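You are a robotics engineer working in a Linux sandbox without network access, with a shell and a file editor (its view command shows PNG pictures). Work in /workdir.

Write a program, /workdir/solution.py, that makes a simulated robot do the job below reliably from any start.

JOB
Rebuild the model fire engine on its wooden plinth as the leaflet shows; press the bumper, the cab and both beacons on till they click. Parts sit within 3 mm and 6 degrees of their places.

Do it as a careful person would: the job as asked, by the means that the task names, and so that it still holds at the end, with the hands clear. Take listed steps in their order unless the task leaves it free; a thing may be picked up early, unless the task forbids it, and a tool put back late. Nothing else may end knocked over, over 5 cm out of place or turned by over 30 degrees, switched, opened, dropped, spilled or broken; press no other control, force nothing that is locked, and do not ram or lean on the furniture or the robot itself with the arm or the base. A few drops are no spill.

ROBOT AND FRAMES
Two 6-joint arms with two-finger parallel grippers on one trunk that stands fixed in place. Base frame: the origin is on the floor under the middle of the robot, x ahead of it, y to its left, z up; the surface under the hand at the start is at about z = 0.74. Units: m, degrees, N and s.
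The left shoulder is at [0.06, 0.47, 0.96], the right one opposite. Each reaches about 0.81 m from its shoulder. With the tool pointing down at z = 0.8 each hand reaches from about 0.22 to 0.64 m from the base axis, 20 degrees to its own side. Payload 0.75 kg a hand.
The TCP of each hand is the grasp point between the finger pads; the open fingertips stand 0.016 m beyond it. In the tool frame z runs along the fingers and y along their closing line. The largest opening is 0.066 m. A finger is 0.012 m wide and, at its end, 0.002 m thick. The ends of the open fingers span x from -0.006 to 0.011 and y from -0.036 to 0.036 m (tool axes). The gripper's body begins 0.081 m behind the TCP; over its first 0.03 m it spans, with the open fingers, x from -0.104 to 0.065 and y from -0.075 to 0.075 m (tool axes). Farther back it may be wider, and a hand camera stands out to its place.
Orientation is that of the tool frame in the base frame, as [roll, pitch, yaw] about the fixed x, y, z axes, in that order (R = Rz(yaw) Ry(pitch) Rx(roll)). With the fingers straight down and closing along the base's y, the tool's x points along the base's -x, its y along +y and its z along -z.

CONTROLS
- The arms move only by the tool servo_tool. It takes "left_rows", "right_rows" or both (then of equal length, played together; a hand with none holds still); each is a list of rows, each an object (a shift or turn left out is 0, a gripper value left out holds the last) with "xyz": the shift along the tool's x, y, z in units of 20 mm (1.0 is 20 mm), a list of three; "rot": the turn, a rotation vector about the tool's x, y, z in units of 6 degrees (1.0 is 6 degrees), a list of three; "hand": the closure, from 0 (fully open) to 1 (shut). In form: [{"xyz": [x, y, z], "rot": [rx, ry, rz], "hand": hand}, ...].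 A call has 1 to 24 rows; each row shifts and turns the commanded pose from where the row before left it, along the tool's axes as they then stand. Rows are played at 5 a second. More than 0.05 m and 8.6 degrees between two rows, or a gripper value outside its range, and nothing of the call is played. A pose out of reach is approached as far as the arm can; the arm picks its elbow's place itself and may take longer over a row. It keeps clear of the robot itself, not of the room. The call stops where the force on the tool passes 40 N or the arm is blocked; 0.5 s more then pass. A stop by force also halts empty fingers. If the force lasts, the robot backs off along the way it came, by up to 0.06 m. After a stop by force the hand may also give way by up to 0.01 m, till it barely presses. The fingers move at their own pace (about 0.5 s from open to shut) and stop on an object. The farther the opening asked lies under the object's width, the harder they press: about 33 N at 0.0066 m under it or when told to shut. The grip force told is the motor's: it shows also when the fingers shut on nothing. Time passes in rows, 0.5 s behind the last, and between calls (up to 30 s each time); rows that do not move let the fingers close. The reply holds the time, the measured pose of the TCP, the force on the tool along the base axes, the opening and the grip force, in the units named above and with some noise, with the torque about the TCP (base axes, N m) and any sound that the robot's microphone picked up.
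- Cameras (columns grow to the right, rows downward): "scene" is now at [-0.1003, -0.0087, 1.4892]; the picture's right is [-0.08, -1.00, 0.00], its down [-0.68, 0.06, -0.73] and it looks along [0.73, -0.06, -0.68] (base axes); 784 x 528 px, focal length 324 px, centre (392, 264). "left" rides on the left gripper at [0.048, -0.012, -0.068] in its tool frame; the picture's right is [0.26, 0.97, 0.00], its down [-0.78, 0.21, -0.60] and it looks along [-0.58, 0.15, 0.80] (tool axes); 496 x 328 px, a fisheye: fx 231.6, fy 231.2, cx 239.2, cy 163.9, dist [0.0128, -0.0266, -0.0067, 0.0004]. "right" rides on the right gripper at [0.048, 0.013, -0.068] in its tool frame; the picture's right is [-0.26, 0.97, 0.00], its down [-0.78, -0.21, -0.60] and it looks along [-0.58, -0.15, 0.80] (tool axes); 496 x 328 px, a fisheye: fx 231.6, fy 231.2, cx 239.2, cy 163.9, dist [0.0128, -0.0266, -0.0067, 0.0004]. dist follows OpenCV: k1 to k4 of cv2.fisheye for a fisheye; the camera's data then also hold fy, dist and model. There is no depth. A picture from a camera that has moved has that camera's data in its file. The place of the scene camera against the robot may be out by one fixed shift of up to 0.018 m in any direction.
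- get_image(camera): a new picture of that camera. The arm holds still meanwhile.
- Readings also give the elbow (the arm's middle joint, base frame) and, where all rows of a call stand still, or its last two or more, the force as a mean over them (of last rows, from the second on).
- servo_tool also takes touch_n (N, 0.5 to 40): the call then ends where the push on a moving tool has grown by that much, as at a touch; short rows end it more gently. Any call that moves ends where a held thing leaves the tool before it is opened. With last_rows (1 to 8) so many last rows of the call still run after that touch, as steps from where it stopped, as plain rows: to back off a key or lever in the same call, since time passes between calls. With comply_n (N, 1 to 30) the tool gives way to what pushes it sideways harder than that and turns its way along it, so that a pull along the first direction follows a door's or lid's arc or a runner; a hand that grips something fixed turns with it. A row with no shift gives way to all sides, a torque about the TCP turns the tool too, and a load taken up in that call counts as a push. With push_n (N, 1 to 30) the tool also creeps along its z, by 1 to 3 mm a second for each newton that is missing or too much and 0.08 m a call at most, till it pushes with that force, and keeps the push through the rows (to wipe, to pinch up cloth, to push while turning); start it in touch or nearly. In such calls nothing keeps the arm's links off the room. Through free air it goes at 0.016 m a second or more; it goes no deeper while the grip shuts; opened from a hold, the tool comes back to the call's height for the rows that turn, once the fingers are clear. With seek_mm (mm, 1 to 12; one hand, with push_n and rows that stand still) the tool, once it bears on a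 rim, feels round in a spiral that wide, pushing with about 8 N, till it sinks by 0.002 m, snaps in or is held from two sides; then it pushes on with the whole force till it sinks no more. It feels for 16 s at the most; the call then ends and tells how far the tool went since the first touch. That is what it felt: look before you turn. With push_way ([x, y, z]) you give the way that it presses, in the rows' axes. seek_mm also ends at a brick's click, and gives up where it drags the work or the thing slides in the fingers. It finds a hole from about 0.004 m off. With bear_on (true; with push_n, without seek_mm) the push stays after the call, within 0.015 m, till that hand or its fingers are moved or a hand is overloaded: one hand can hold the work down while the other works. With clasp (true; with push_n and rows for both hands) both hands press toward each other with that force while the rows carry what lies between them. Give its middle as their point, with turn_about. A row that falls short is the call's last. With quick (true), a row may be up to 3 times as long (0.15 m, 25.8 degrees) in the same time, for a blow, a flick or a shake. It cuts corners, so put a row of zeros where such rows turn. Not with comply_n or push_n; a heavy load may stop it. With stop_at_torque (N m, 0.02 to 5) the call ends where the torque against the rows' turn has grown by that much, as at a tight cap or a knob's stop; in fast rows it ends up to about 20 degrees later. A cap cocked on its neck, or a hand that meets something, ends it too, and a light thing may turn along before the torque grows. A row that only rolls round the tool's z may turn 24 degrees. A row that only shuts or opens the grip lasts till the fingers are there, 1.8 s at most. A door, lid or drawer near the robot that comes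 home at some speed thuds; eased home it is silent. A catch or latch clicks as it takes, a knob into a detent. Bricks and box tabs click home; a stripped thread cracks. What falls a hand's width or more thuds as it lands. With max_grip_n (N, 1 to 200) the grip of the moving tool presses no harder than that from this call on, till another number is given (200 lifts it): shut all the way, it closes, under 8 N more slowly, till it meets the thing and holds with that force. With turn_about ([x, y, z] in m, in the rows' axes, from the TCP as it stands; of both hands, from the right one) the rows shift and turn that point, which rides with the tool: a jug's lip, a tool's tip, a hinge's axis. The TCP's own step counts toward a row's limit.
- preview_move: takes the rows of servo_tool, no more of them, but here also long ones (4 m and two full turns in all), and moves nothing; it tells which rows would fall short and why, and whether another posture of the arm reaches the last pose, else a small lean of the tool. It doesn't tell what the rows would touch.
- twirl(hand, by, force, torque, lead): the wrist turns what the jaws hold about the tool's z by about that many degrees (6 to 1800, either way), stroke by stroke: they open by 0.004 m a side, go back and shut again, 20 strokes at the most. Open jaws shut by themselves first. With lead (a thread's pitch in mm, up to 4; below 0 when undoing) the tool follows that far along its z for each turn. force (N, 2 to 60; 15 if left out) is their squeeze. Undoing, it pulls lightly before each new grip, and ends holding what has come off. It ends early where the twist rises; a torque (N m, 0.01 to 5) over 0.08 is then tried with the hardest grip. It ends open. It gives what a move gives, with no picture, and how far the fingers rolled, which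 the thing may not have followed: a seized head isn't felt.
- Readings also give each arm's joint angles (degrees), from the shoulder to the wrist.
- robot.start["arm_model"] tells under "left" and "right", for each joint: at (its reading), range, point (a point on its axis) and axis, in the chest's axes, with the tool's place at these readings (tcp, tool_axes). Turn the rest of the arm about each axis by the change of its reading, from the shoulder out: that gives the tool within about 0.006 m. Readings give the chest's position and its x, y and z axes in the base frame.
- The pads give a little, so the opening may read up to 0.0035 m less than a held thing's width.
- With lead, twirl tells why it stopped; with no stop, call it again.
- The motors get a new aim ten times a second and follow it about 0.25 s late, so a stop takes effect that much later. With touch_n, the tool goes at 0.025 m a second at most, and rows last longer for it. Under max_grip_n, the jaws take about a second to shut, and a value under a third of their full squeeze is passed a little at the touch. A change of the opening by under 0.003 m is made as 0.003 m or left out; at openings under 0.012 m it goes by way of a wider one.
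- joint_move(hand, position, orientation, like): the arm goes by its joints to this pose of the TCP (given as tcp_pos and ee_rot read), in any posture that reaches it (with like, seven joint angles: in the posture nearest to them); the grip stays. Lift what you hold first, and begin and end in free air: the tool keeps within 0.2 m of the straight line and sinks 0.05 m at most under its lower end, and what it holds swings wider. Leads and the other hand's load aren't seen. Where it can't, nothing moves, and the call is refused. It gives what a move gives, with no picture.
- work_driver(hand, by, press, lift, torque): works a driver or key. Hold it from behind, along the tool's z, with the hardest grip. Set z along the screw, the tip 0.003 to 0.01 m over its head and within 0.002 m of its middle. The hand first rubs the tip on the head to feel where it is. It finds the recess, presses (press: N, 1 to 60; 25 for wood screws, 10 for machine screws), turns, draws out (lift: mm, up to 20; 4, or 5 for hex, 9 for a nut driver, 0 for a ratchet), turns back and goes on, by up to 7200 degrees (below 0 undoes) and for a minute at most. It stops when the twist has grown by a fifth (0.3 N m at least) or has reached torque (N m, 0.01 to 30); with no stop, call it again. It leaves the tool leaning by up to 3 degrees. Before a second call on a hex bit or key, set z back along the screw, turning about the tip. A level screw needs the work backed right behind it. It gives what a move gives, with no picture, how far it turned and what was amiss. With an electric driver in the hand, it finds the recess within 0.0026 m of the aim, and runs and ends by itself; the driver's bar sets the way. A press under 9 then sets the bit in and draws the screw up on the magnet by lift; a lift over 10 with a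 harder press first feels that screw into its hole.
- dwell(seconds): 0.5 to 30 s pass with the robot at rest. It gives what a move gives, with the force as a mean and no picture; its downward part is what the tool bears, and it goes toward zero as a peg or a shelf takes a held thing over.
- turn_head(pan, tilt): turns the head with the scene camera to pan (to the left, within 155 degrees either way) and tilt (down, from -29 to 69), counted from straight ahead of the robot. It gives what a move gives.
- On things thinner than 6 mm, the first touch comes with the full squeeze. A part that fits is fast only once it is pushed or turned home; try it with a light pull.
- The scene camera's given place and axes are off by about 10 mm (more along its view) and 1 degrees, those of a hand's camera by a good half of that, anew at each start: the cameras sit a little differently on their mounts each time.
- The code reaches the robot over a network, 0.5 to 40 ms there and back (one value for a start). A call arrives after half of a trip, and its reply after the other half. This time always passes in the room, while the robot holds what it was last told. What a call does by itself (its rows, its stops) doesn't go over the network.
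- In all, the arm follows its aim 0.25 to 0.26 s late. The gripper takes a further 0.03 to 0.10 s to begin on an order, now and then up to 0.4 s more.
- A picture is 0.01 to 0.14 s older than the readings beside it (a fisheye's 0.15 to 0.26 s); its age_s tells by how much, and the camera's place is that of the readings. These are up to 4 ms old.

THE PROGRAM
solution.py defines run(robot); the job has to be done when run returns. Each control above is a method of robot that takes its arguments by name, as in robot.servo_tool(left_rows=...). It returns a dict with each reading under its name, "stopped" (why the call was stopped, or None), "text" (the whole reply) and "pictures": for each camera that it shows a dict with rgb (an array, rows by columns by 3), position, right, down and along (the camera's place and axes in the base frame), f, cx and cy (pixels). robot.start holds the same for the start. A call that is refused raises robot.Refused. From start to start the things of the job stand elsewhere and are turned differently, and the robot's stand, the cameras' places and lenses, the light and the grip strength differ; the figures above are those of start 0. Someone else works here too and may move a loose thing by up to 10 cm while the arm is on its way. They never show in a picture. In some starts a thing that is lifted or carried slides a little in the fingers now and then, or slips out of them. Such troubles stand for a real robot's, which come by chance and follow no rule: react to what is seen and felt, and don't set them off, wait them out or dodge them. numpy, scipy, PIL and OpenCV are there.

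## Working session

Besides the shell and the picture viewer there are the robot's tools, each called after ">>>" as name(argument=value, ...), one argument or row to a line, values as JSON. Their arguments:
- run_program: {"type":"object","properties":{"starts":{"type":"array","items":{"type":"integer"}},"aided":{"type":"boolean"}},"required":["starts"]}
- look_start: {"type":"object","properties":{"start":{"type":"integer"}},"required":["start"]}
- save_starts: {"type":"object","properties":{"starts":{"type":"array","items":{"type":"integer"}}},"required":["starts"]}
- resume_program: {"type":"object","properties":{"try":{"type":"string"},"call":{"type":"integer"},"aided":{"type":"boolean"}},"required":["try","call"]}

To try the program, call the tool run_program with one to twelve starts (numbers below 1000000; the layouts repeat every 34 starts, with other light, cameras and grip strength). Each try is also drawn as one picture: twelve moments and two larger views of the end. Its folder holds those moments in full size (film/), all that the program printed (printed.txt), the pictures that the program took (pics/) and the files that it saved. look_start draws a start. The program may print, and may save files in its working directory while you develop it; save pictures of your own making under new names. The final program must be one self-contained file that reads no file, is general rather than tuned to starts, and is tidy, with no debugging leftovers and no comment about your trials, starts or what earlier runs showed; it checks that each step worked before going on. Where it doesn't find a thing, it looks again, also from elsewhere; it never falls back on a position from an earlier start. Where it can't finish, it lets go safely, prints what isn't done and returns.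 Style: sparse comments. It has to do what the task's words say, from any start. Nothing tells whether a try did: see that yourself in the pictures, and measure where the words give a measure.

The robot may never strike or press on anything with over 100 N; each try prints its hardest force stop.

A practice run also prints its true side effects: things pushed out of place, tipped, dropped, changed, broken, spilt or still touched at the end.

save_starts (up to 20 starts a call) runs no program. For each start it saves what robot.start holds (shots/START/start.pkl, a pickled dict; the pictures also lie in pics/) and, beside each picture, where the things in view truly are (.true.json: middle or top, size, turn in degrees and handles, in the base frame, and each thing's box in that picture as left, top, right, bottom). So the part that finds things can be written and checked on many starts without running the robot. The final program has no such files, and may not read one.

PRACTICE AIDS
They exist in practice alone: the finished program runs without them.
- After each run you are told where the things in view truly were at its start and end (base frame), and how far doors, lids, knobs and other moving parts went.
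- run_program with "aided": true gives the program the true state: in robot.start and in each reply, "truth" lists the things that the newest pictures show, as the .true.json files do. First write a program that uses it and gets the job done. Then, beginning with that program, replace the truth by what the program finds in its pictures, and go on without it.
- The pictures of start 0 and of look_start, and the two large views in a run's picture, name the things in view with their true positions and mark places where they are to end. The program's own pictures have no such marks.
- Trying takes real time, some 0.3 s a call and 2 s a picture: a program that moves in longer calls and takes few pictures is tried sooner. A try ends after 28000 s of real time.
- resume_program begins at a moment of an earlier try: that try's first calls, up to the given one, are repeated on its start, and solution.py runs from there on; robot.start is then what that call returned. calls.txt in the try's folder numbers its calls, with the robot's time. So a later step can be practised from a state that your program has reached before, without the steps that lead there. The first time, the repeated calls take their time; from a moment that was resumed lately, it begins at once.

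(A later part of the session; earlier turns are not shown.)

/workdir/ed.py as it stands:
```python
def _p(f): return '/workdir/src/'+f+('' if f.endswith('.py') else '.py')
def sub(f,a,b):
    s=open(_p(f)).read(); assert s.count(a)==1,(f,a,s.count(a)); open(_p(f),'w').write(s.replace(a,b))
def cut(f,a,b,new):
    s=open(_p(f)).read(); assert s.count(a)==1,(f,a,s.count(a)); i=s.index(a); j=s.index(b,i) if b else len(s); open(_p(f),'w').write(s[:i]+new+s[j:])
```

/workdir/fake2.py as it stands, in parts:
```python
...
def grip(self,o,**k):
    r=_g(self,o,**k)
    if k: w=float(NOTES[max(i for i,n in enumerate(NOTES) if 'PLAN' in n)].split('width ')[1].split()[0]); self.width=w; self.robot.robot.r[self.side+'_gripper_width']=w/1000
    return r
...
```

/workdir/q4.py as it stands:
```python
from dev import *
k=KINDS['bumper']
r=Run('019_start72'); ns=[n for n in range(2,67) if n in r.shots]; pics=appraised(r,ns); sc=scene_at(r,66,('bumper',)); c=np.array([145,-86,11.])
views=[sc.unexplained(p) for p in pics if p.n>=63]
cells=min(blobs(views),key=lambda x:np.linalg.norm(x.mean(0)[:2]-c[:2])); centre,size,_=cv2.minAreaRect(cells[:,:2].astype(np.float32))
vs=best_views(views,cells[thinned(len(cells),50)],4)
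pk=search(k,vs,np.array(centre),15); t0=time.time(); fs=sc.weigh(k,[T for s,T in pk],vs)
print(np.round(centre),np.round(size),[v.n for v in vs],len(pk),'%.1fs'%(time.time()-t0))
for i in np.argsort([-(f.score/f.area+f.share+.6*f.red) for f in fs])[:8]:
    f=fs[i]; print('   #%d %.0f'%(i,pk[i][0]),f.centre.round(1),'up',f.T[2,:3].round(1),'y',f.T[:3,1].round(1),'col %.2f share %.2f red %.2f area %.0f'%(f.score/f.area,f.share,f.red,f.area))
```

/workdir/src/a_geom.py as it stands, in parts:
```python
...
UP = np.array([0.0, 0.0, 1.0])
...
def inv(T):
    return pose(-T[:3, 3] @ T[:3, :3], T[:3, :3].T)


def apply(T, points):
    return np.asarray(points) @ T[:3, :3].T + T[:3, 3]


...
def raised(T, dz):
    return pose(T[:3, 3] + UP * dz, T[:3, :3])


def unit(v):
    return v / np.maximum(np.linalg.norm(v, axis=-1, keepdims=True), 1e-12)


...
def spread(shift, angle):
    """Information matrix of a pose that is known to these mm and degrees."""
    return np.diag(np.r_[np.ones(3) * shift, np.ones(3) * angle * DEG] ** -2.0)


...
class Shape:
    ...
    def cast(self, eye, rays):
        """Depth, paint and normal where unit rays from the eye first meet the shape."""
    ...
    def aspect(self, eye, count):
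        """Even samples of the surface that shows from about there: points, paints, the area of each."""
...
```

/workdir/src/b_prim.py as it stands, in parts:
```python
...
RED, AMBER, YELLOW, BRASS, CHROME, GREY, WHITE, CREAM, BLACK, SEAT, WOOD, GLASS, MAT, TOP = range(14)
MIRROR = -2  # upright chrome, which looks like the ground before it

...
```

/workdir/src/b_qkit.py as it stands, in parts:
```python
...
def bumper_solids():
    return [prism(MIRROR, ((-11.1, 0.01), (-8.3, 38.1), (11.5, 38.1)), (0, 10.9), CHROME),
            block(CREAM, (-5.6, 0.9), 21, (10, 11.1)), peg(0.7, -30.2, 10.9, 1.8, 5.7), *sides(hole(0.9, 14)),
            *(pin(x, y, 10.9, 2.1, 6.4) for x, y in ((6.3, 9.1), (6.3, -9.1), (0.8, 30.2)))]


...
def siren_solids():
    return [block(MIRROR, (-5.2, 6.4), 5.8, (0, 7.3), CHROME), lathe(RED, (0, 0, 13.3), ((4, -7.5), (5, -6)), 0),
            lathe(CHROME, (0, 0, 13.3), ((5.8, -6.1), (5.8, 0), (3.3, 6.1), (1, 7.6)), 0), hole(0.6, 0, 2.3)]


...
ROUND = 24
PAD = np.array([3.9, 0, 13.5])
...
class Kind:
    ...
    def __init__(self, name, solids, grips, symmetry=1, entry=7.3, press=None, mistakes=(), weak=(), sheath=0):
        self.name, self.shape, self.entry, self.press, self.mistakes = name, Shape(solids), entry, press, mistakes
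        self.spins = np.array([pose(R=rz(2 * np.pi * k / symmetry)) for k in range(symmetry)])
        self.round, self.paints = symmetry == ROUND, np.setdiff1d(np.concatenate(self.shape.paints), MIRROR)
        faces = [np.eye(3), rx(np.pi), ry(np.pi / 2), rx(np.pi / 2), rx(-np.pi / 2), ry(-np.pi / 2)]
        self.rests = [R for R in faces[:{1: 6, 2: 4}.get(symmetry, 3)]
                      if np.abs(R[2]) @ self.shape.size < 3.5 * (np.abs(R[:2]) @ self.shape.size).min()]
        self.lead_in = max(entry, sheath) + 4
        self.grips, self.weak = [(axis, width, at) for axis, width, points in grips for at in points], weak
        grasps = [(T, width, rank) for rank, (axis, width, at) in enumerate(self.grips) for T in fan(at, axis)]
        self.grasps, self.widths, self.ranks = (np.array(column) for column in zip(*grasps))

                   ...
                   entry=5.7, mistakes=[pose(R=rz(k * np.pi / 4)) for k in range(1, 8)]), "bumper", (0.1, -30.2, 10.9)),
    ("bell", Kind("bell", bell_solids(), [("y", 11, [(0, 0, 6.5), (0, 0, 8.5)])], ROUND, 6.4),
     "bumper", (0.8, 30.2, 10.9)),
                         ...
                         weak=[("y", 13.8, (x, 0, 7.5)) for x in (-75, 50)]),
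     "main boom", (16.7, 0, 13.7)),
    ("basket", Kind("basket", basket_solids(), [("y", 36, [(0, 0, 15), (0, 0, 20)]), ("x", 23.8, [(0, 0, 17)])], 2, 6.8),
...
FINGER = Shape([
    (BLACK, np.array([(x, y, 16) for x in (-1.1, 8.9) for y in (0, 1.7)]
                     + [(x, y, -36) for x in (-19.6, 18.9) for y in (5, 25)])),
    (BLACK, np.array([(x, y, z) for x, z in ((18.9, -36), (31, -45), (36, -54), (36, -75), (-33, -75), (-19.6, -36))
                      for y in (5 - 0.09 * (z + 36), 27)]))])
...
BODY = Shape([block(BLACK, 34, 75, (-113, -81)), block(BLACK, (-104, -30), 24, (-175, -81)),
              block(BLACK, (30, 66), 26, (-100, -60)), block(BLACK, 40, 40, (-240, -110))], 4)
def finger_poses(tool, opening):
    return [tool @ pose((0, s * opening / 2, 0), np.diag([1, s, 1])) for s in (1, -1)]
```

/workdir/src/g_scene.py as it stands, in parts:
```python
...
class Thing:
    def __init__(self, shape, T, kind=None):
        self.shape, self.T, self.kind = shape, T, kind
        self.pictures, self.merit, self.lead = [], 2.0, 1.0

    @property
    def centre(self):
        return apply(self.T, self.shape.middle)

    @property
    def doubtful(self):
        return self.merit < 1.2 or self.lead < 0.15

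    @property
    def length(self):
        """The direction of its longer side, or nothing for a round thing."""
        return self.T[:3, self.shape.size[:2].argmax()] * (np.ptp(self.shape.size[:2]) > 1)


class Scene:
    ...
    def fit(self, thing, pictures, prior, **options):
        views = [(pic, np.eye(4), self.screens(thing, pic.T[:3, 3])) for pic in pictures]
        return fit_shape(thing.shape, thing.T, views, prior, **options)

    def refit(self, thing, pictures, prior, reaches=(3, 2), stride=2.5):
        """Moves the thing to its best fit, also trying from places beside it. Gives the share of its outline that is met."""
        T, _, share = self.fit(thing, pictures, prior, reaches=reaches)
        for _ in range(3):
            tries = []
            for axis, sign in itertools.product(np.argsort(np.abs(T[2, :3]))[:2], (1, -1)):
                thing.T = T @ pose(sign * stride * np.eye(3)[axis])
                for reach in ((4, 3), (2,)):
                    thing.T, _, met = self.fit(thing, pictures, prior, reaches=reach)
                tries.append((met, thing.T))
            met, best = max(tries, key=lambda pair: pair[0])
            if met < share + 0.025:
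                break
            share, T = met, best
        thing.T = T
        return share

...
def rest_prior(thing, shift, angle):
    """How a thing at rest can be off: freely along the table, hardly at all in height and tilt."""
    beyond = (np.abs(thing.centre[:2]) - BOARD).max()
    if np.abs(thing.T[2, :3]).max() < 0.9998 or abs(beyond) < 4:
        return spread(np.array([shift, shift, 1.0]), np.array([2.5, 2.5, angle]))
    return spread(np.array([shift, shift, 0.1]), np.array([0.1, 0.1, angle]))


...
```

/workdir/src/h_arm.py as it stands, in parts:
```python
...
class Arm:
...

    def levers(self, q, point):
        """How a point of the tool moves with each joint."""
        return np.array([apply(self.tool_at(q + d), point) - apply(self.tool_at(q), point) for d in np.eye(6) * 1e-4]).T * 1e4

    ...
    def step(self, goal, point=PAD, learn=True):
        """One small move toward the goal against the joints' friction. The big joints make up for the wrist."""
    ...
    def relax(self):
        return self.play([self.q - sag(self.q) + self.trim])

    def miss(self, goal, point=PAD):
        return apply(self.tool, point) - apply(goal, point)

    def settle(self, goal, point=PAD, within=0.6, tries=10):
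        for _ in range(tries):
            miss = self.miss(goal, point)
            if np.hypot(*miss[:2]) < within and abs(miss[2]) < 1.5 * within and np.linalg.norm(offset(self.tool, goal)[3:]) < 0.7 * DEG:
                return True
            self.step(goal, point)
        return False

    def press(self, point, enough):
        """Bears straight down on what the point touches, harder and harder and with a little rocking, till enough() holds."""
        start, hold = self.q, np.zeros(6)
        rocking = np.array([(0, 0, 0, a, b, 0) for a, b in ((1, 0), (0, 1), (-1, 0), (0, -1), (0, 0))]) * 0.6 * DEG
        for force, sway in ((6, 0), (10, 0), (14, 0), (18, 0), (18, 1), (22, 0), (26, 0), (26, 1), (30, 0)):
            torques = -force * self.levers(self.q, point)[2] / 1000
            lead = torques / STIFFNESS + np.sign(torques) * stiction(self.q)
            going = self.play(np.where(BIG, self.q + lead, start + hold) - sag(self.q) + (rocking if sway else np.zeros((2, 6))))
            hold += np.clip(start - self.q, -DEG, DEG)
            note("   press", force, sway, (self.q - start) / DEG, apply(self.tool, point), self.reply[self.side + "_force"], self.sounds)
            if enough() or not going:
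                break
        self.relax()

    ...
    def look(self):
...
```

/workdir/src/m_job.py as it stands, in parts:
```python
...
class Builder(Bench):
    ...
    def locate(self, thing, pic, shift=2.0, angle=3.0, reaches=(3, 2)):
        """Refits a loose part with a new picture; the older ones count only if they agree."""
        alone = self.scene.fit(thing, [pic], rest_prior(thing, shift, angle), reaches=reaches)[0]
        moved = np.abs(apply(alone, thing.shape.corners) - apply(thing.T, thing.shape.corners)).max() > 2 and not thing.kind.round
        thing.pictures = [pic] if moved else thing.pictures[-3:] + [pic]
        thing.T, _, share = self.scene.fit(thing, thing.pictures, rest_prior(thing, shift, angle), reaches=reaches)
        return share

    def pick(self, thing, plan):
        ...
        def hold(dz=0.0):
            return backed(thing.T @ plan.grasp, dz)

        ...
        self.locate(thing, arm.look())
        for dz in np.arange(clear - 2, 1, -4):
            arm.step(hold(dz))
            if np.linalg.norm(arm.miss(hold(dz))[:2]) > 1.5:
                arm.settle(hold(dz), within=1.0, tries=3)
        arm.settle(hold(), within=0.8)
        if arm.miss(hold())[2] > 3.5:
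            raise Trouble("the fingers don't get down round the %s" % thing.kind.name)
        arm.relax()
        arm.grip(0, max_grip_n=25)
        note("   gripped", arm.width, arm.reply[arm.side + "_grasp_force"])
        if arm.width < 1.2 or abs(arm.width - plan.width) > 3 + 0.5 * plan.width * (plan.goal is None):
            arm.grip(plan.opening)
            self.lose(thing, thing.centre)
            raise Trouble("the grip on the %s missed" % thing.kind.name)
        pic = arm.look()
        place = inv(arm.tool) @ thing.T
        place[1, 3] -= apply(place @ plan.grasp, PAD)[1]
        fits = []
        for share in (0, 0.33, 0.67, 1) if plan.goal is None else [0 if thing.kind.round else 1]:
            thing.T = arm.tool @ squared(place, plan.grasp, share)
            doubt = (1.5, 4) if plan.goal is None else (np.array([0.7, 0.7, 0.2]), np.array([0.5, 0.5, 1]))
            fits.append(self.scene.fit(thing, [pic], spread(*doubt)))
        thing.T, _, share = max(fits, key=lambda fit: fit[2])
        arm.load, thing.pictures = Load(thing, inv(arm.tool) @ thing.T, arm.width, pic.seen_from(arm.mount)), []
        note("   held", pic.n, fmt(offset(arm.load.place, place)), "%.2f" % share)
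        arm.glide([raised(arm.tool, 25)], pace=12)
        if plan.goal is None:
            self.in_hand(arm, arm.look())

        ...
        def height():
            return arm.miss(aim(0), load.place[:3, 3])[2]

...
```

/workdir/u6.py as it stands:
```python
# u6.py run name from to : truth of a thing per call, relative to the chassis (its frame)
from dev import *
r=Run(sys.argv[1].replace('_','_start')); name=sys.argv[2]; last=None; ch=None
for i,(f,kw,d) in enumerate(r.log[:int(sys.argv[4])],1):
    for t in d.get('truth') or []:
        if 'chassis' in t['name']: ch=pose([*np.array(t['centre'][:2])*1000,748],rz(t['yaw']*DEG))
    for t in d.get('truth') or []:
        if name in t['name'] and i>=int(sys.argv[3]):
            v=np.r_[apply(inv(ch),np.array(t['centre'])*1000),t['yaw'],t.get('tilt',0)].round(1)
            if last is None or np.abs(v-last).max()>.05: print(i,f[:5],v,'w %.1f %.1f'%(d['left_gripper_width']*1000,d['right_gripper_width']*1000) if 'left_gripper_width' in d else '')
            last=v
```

```bash
cd /workdir && sed -n '/^class Shape/,/def aspect/p' src/a_geom.py; cat src/e_load.py; grep -n "cast(\|aspect(" src/*.py | cut -c1-140
```

```text
class Shape:
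    """A union of convex solids, each given as (paint, corner points[, paint of its top])."""

    def __init__(self, solids, step=1.0):
        self.solids = solids
        self.planes, self.paints, edges = [], [], []
        for number, (paint, points, *top) in enumerate(solids):
            hull = ConvexHull(points)
            eq = hull.equations
            same = (np.abs(eq[:, None] - eq[None]).max(2) < 1e-5).argmax(1)
            planes = eq[np.unique(same)]
            self.planes.append(planes)
            self.paints.append(np.where(planes[:, 2] > 0.7, top[0] if top else paint, paint))
            for i, j in itertools.product(range(len(eq)), range(3)):
                k = hull.neighbors[i, j]
                if i < k and same[i] != same[k]:
                    a, b = np.delete(hull.simplices[i], j)
                    edges.append((number, a, b, eq[i, :3], eq[k, :3]))
        self.low = np.array([s[1].min(0) for s in solids])
        self.high = np.array([s[1].max(0) for s in solids])
        corners = np.vstack([s[1] for s in solids])
        self.corners = corners[ConvexHull(corners).vertices]
        self.middle = (self.low.min(0) + self.high.max(0)) / 2
        self.size = self.high.max(0) - self.low.min(0)
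        self.radius = np.linalg.norm(self.corners - self.middle, axis=1).max()
        self.sample_edges(edges, step)
        sharp = self.edges[(self.edges[:, 6:9] * self.edges[:, 9:12]).sum(1) < 0.6, :3]
        self.probes = np.vstack([corners, sharp[::2]])
        self.aspects = {}

    def sample_edges(self, edges, step):
        rows = []
        for number, a, b, n1, n2 in edges:
            p, q = self.solids[number][1][[a, b]]
            length = np.linalg.norm(q - p)
            count = int(np.ceil(length / step - 0.2))
            rows += [np.r_[p + (q - p) * t, (q - p) / length, n1, n2, length / count, number, a, b, t]
                     for t in (np.arange(count) + 0.5) / max(count, 1)]
        rows = np.array(rows)
        p, n1, n2 = rows[:, :3], rows[:, 6:9], rows[:, 9:12]
        own = np.array([s[0] for s in self.solids])[rows[:, 13].astype(int)]
        keep = self.paint_at(p + 0.02 * (n1 + n2)) == -1
        first, second = self.paint_at(p + 0.02 * (n1 - n2)), self.paint_at(p + 0.02 * (n2 - n1))
        keep &= (first != own) & (second != own)
        self.edges = rows[keep]

    def paint_at(self, points):
        paint = np.full(len(points), -1)
        for solid, planes, low, high in zip(self.solids, self.planes, self.low, self.high):
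            i = np.flatnonzero(((points > low) & (points < high)).all(1))
            paint[i[(points[i] @ planes[:, :3].T + planes[:, 3] < 0).all(1)]] = solid[0]
        return paint

    def distance(self, points, within):
        """How far the points lie outside the shape, told up to 'within'."""
        best = np.full(len(points), float(within))
        near = np.flatnonzero((np.abs(points - self.middle) < self.size / 2 + within).all(1))
        for planes, low, high in zip(self.planes, self.low, self.high) if len(near) else ():
            p = points[near]
            box = np.maximum(low - p, p - high)
            i = np.flatnonzero(box.max(1) < within)
            if len(i):
                gap = (p[i] @ planes[:, :3].T + planes[:, 3]).max(1)
                gap = np.where(gap > 0, np.maximum(gap, np.linalg.norm(np.maximum(box[i], 0), axis=1)), gap)
                best[near[i]] = np.minimum(best[near[i]], gap)
        return best

    def cast(self, eye, rays):
        """Depth, paint and normal where unit rays from the eye first meet the shape."""
        depth, paint, normal = np.full(len(rays), np.inf), np.full(len(rays), -1), np.zeros((len(rays), 3))
        to = (self.low + self.high) / 2 - eye
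        slack = (to ** 2).sum(1) - ((self.high - self.low) ** 2).sum(1) / 4
        near = (rays @ to.T >= np.sqrt(np.maximum(slack, 0))) | (slack < 0)
        for k in np.flatnonzero(near.any(0)):
            i, planes = np.flatnonzero(near[:, k]), self.planes[k]
            slope = rays[i] @ planes[:, :3].T + 1e-12
            t = -(planes[:, :3] @ eye + planes[:, 3]) / slope
            entry = np.where(slope < 0, t, -np.inf)
            face, first = entry.argmax(1), entry.max(1)
            hit = (first > 0) & (first < np.where(slope > 0, t, np.inf).min(1)) & (first < depth[i])
            i, face = i[hit], face[hit]
            depth[i], paint[i], normal[i] = first[hit], self.paints[k][face], planes[face, :3]
        return depth, paint, normal

    def hides(self, eye, points):
        d = points - eye
        length = np.linalg.norm(d, axis=1)
        return self.cast(eye, d / length[:, None])[0] < length - 0.3

    def aspect(self, eye, count):


def texture(pic):
    """At each pixel, the run of the edge there and the slope of the brightness."""
    g = np.log(blur(pic.rgb, 0.8) + 20)
    gx, gy = (cv2.Sobel(g, cv2.CV_32F, *d, scale=1 / 8) for d in ((1, 0), (0, 1)))
    xx, yy, xy = (gx * gx).sum(2), (gy * gy).sum(2), (gx * gy).sum(2)
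    norm = xx + yy + 0.03 ** 2
    slopes = [d.sum(2) * np.sqrt(norm / 3) for d in (gx, gy)]
    return np.dstack([xx - yy, 2 * xy, *slopes]) * (pic.free / norm)[..., None]


class Load:
    """A part in a hand, and how it looked when it was gripped. Its pictures are seen from the tool's frame."""

    def __init__(self, thing, place, width, pic):
        self.thing, self.place, self.width, self.origin = thing, place, width, thing.T
        marks, cover = texture(pic), pic.covered(thing.shape.solids, place)
        marks[~grown(cover, -2), 2:] = 0
        chosen = grown(cover, 1) & (np.linalg.norm(marks[..., :2], axis=2) > 0.25)
        some, camera = thinned(chosen.sum(), 400), inv(place) @ pic.T
        eye, rays = camera[:3, 3], pic.ray(pic.pixels[chosen][some]) @ camera[:3, :3].T
        depths, rim = thing.shape.cast(eye, rays)[0], thing.shape.outline(eye, 400)[0][:, :3] - eye
        depths = np.where(np.isfinite(depths), depths, np.linalg.norm(rim[(rays @ unit(rim).T).argmax(1)], axis=1))
        self.points, self.marks = eye + rays * depths[:, None], marks[chosen][some]

    def match(self, pic, image, places):
        uv = pic.project(self.points @ np.swapaxes(places[:, :3, :3], 1, 2) + places[:, None, :3, 3])
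        return (sample(image, uv) * self.marks).sum((1, 2)) / max((self.marks ** 2).sum(), 1)

    def follow(self, pic, down):
        """Finds the part anew; it may have slid, most likely down, or swung between the pads."""
        image, shape, view = texture(pic), self.thing.shape, [(pic, np.eye(4), [])]
        down, swing = unit(down * [1, 0, 1]), min(1 / shape.radius, 4 * DEG)
        axes = np.array([np.cross([0, 1, 0], down), down])

        def moved(place, moves):
            T = np.tile(np.eye(4), (len(moves), 1, 1))
            T[:, :3, :3] = Rotation.from_rotvec(moves[:, 2:] * [0, swing, 0]).as_matrix()
            T[:, :3, 3] = PAD + moves[:, :2] @ axes
            return T @ pose(-PAD) @ place

        def costs(places):
            T = places @ inv(self.place)
            aside, slid = axes @ (T[:, :3, :3] @ PAD + T[:, :3, 3] - PAD).T
            angle = np.abs(np.arctan2(T[:, 0, 2], T[:, 0, 0]))
            cost = 0.03 * np.abs(aside) + np.maximum(0.006 * slid, -0.02 * slid) + 0.006 * angle / swing + 0.03 * np.sqrt(angle / DEG)
            return (cost + 0.02) * np.minimum(aside ** 2 + slid ** 2 / 2 + (angle / swing) ** 2, 1)

        coarse = np.array(list(itertools.product(range(-4, 5), range(-8, 13), range(-7, 8))))
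        near = np.array(list(itertools.product(np.arange(-2, 3) / 4, repeat=3)))
        places = moved(self.place, coarse)
        merits, guesses = self.match(pic, blur(image, 1.2), places) - 0.5 * costs(places), [self.place]
        for _ in range(6):
            around = moved(places[merits.argmax()], 1.5 * near)
            guesses.append(around[(self.match(pic, image, around) - costs(around)).argmax()])
            merits[np.abs(coarse - coarse[merits.argmax()]).max(1) < 2] = -np.inf
        loose = spread(np.array([2, 0.2, 2]), np.array([0.3, 4, 0.3]))
        guesses.append(fit_shape(shape, self.place, view, loose, (10, 7, 5, 3, 2))[0])
        fits = [fit_shape(shape, guess, view, spread(np.array([0.3, 0.2, 0.2]), 0.5), (3, 2)) for guess in guesses]
        matches = [self.match(pic, image, moved(guess, near)).max() for guess in guesses]
        k = np.argmax(matches + 0.4 * np.array([fit[2] for fit in fits]) - costs(np.array(guesses)))
        note("   follow", k, "match %.2f/%.2f share %.2f/%.2f" % (matches[k], matches[0], fits[k][2], fits[0][2]))
        self.place = fits[k][0]
src/a_geom.py:164:    def cast(self, eye, rays):
src/a_geom.py:184:        return self.cast(eye, d / length[:, None])[0] < length - 0.3
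src/a_geom.py:186:    def aspect(self, eye, count):
src/a_geom.py:198:            depth, paint, _ = self.cast(eye, rays)
src/b_qkit.py:159:            depths, _, normals = zip(*(self.shape.cast(point - way * reach, way[None]) for way in (line, -line)))
src/e_load.py:23:        depths, rim = thing.shape.cast(eye, rays)[0], thing.shape.outline(eye, 400)[0][:, :3] - eye
src/f_find.py:127:                points, paint, area = shape.aspect((eye - T[:3, 3]) @ T[:3, :3], 80)
src/f_find.py:143:        points, paints, each = shape.aspect(apply(inv(poses[0]), pic.T[:3, 3]), 400)
src/f_find.py:154:        points, paints, _ = shape.aspect(apply(inv(T), pic.T[:3, 3]), 400)
src/g_scene.py:102:            depth, paint, _ = shape.cast(apply(inv(T), eye), rays @ T[:3, :3])
```

```bash
cd /workdir && grep -B7 -A1 'left the tool' runs/020_start73/notes.txt | grep -vE 'follow|locate' | cut -c1-160; python3 u6.py 020_73 bell 515 530; python3 u6.py 020_73 'engine cab' 640 760 | head -8;  python3 u6.py 017_10 'basket boom' 2114 2130; grep -h 'follow [1-9]' -A1 runs/020_*/notes.txt runs/019*/notes.txt | grep 'in hand' | awk '{d=sqrt($5*$5+$6*$6+$7*$7); if (d>1.5) print}' | cut -c1-130
```

```text
[132] CKPT bumper
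[132] PLAN bumper left cost 12.7 width 6.1 opening 32.0 [275.68 301.07   0.67] -> False False [ 0.47 -0.4  -0.79]
[136]    likeness 1.39
[144]    look left 38 False 0.52 0.13 1.08 -0.08 -0.18 -0.00
[148]    settle False 3 [ 1.77 -0.93  3.16] -> [0.26 0.69 0.52] [ 0.06 -0.04 -0.28] trim [-0.14 -0.19  0.27 -0.11 -0.03 -0.55]
[153]    >> servo_tool stopped in row 2 (left hand): the held thing left the tool; the commanded pose is now the measured one []
[153]    gripped 0.0 26.2
--
[493]    likeness 1.65
[501]    settle True 6 [ 2.75 -2.86  7.17] -> [0.97 0.19 0.31] [-0.27 -0.12  0.03] trim [ 0.1  -0.42  0.74 -0.02 -0.37  0.04]
[507]    settle False 3 [ 1.67 -2.21  5.55] -> [ 1.51 -1.05 -0.7 ] [ 0.   -0.18 -0.02] trim [ 0.26 -0.02  0.32 -0.07 -0.04  0.26]
[517]    gripped 12.200000000000001 22.9
[519]    held 85 -0.00 -0.01 0.00 0.00 -0.00 -0.00 0.17
[520]    astray 1.61 0.01 1.80 -0.19 0.10 0.07 [ 1.6  -0.01  1.8 ]
[521]    >> servo_tool stopped in row 10 (left hand): the held thing left the tool; the commanded pose is now the measured one []
[522] TROUBLE bell the bell slipped out
--
[775] CKPT cab
[775] PLAN cab right cost 0.5 width 57.4 opening 66.0 [-121.86   19.97   30.2 ] -> [ 87.33 -88.69  36.09] True [ 0.02  0.13 -0.99]
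[780]    likeness 1.55
[796]    gripped 57.5 22.6
[798]    held 122 -0.20 -0.16 0.01 -0.01 0.08 -0.24 0.56
[799]    >> servo_tool stopped in row 4 (right hand): the held thing left the tool; the commanded pose is now the measured one []
[800] TROUBLE cab the cab slipped out
515 servo [341.6 -76.    8.  -54.    0. ] w 32.0 65.6
517 servo [340.5 -76.9  10.  -54.    8. ] w 12.2 65.6
520 servo [340.6 -75.9  34.  -54.    8. ] w 12.2 65.6
521 servo [205.6 -72.2   6.   39.  100. ] w 0.0 65.6
640 get_i [340.6  96.2  30.  -97.    0. ] 
754 servo [341.6  97.1  54.  -97.    1. ] w 57.5 66.0
755 servo [103.4 181.5  90.   29.    7. ] w 57.5 66.0
756 servo [  7.1 203.9  48.   80.    1. ] w 57.5 66.0
759 servo [  6.1 202.9  39.   80.    0. ] w 57.5 66.0
760 servo [  6.1 202.9  35.   80.    0. ] w 57.5 66.0
2114 servo [  -0. -130.    6. -121.    0.] w 65.9 32.0
2115 servo [  -0. -131.    6. -121.    0.] w 65.9 13.3
2116 dwell [  -0. -130.    6. -121.    0.] w 65.9 13.3
2118 servo [   1. -132.   28. -121.    0.] w 65.9 13.3
2119 servo [ -14. -125.    6. -121.    0.] w 65.9 0.0
[248]    in hand 54 -0.10 0.07 4.75 0.08 0.02 0.18 width 21.8 TRUTH [-0.6  0.3 -0.6] yaw -1 tilt 1/0
[942]    in hand 137 -1.76 0.00 -1.01 -0.00 0.63 0.00 width 10.9 TRUTH [ 3.5 -3.1 17.9] yaw 7 tilt 1/1
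[1203]    in hand 165 0.21 -0.00 2.33 -0.01 0.15 0.01 width 30.9 TRUTH [ 0.1 -0.1 -0.2] yaw 0 tilt 0/0
[1703]    in hand 216 -0.49 -0.02 3.35 -0.04 -0.13 -0.02 width 35.0 TRUTH [ 0.9  0.3 -0.3] yaw 0 tilt 1/1
[472]    in hand 74 -1.39 0.01 6.10 0.02 0.04 -0.02 width 42.0 TRUTH [ 0.2 -0.3  1.1] yaw -0 tilt 2/0
[748]    in hand 96 -1.51 0.01 -0.77 0.01 0.62 -0.00 width 11.2 TRUTH [ 0.5 -0.1  0.3] yaw -133 tilt 1/1
[472]    in hand 77 -1.02 -0.01 3.87 -0.02 -0.06 -0.23 width 41.8 TRUTH [-0.4 -0.4 -0. ] yaw -0 tilt 2/0
[537]    in hand 83 -3.24 -0.03 8.63 -0.11 -0.57 -0.25 width 57.4 TRUTH [-0.  -2.6  1.7] yaw -1 tilt 1/1
[667]    in hand 107 -1.90 0.01 0.54 0.01 -0.01 -0.00 width 11.9 TRUTH [-1.3 -0.8  0.4] yaw 7 tilt 6/0
[1495]    in hand 193 -0.01 0.01 4.01 0.02 -0.20 -0.01 width 35.0 TRUTH [ 0.1  0.4 -0.9] yaw 1 tilt 1/0
```

```bash
cd /workdir && python3 - <<'E'
from ed import *
# chrome by its true facing
sub('a_geom','''    def cast(self, eye, rays):
        """Depth, paint and normal where unit rays from the eye first meet the shape."""''','''    def cast(self, eye, rays, up=UP):
        """Depth, paint and normal where unit rays from the eye first meet the shape."""''')
sub('a_geom','''        return depth, paint, normal
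''','''        return depth, np.where((paint == MIRROR) & (normal @ up > 0.7), CHROME, paint), normal
''')
sub('a_geom','''    def aspect(self, eye, count):
        """Even samples of the surface that shows from about there: points, paints, the area of each."""
        key = (*np.rint(4 * unit(eye - self.middle)), count)''','''    def aspect(self, T, eye, count):
        """Even samples of the surface that shows from about there: points, paints, the area of each."""
        key = (*np.rint(4 * unit((eye - T[:3, 3]) @ T[:3, :3] - self.middle)), *np.rint(T[2, :3]), count)''')
sub('a_geom','depth, paint, _ = self.cast(eye, rays)\n            hit','depth, paint, _ = self.cast(eye, rays, T[2, :3])\n            hit')
sub('f_find','shape.aspect((eye - T[:3, 3]) @ T[:3, :3], 80)','shape.aspect(T, eye, 80)')
sub('f_find','shape.aspect(apply(inv(poses[0]), pic.T[:3, 3]), 400)','shape.aspect(poses[0], pic.T[:3, 3], 400)')
sub('f_find','shape.aspect(apply(inv(T), pic.T[:3, 3]), 400)','shape.aspect(T, pic.T[:3, 3], 400)')
sub('g_scene','shape.cast(apply(inv(T), eye), rays @ T[:3, :3])','shape.cast(apply(inv(T), eye), rays @ T[:3, :3], T[2, :3])')
sub('b_qkit','(0, 10.9), CHROME),','(0, 10.9)),')
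sub('b_qkit','5.8, (0, 7.3), CHROME)','5.8, (0, 7.3))')
sub('b_qkit','''self.round, self.paints = symmetry == ROUND, np.setdiff1d(np.concatenate(self.shape.paints), MIRROR)''','''paints = np.concatenate(self.shape.paints)
        self.round, self.paints = symmetry == ROUND, np.unique(np.where(paints == MIRROR, CHROME, paints))''')
sub('b_prim','MIRROR = -2  # upright chrome, which looks like the ground before it','MIRROR = -2  # flat chrome, which looks like the ground before it unless it faces up')
# refit
sub('g_scene','if met < share + 0.025:','if met < max(share + 0.07, 0.8):')
sub('m_job','''        thing.T, _, share = self.scene.fit(thing, thing.pictures, rest_prior(thing, shift, angle), reaches=reaches)
        return share''','''        return self.scene.refit(thing, thing.pictures, rest_prior(thing, shift, angle), reaches)''')
sub('m_job','''            fits.append(self.scene.fit(thing, [pic], spread(*doubt)))
        thing.T, _, share = max(fits, key=lambda fit: fit[2])''','''            fits.append((self.scene.refit(thing, [pic], spread(*doubt), (4, 3, 2)), thing.T))
        share, thing.T = max(fits, key=lambda fit: fit[0])''')
# grip
sub('m_job','''        arm.relax()
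        arm.grip(0, max_grip_n=25)
''','''        arm.relax()
        if np.linalg.norm(arm.miss(hold())) > 1.8:
            arm.settle(hold(), within=0.8)
        closing = arm.tool
        arm.grip(0, max_grip_n=25)
''')
sub('m_job','''        pic = arm.look()
        place = inv(arm.tool) @ thing.T
''','''        arm.lower(closing, PAD, 1)
        pic = arm.look()
        place = inv(arm.tool) @ thing.T
''')
sub('h_arm','''    def press(self''','''    def lower(self, goal, point, within):
        """Leans down a little till the point is at the goal's height."""
        for dz in (0, -1, -2, -3):
            if self.miss(goal, point)[2] > within:
                self.step(raised(goal, dz), point, learn=False)

    def press(self''')
sub('h_arm','''    def levers(self''','''    @property
    def hand(self):
        """The gripper as things that are in the other arm's way."""
        return [Thing(BODY, self.tool)] + [Thing(FINGER, T) for T in finger_poses(self.tool, self.width)]

    def levers(self''')
sub('b_qkit','[("y", 11, [(0, 0, 6.5), (0, 0, 8.5)])], ROUND, 6.4)','[("y", 11.6, [(0, 0, 9)])], ROUND, 6.4)')
sub('b_qkit','(16.7, 0, 13.7)','(16.7, 0, 14.6)')
E
grep -n "^UP\|^DEG" src/a_geom.py; python3 q4.py; cat fake2.py | head -60 | cut -c1-200
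```

```text
17:DEG = np.pi / 180
18:UP = np.array([0.0, 0.0, 1.0])
[145. -85.] [26. 87.] [65, 64, 63, 66] 9 0.6s
   #3 2507 [145.9 -86.   11.3] up [-1.  0.  0.] y [ 0. -1.  0.] col 0.72 share 0.52 red 0.00 area 4620
   #8 568 [115.6 -98.4   8.7] up [ 0.  0. -1.] y [-1. -0.  0.] col 0.83 share 0.39 red 0.00 area 1252
   #2 2738 [145.1 -86.   11.3] up [ 1. -0.  0.] y [ 0.  1. -0.] col 0.71 share 0.47 red 0.00 area 4299
   #1 2763 [142.1 -86.4   8.7] up [-0.  0. -1.] y [ 0. -1.  0.] col 0.73 share 0.44 red 0.00 area 4363
   #4 2437 [140.3 -85.7   8.7] up [-0.  0.  1.] y [0. 1. 0.] col 0.73 share 0.41 red 0.00 area 3903
   #0 2948 [143.9 -86.3   8.7] up [-0. -0. -1.] y [-0.  1. -0.] col 0.71 share 0.42 red 0.00 area 4574
   #5 2257 [151.  -86.4  11.3] up [-1.  0.  0.] y [-0.  1.  0.] col 0.58 share 0.50 red 0.00 area 4899
   #7 2139 [151.  -86.3  11.3] up [1. 0. 0.] y [-0. -1.  0.] col 0.56 share 0.44 red 0.00 area 4820
# dry run with the scene given: checks the job code for slips of the pen
import sys; src=open('/workdir/fake.py').read().replace('run(Fake(int(sys.argv[1])))',''); exec(src)
import os; sys.path.insert(0,'/workdir'); os.chdir('/workdir'); import lay
W,P=lay.layout(int(sys.argv[1])); os.chdir('/tmp/fk'); real=ns['Scene'].detect; calls=[]
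def detect(self,kinds,pics):
    calls.append(1); out=[]
    if len(calls)==2: return []
    for n,k,*_ in STEPS+[('chassis',CHASSIS)]:
        if list(Counter(kinds).elements()).count(k)>[t.kind for t in out].count(k):
            t=Thing(k.shape,resting(k.shape,P.get(n,pose((-100,30*len(out)-300,0)))),k); t.lead=1 if len(calls)>3 or n!='siren' else 0; out.append(t); self.things.append(t)
    return out
ns['Scene'].detect=detect; ns['Scene'].likeness=lambda *a:1.2; ns['Scene'].favours=lambda *a:0.; ns['red_match']=lambda *a:0.; ns['fit_shape']=lambda shape,T,*a,**k:(T,np.eye(6),.8)
_g=ns['Arm'].grip
def grip(self,o,**k):
    r=_g(self,o,**k)
    if k: w=float(NOTES[max(i for i,n in enumerate(NOTES) if 'PLAN' in n)].split('width ')[1].split()[0]); self.width=w; self.robot.robot.r[self.side+'_gripper_width']=w/1000
    return r
ns['Arm'].grip=grip; ns['stiction']=lambda q:np.zeros(6)
run(Fake(int(sys.argv[1])))
```

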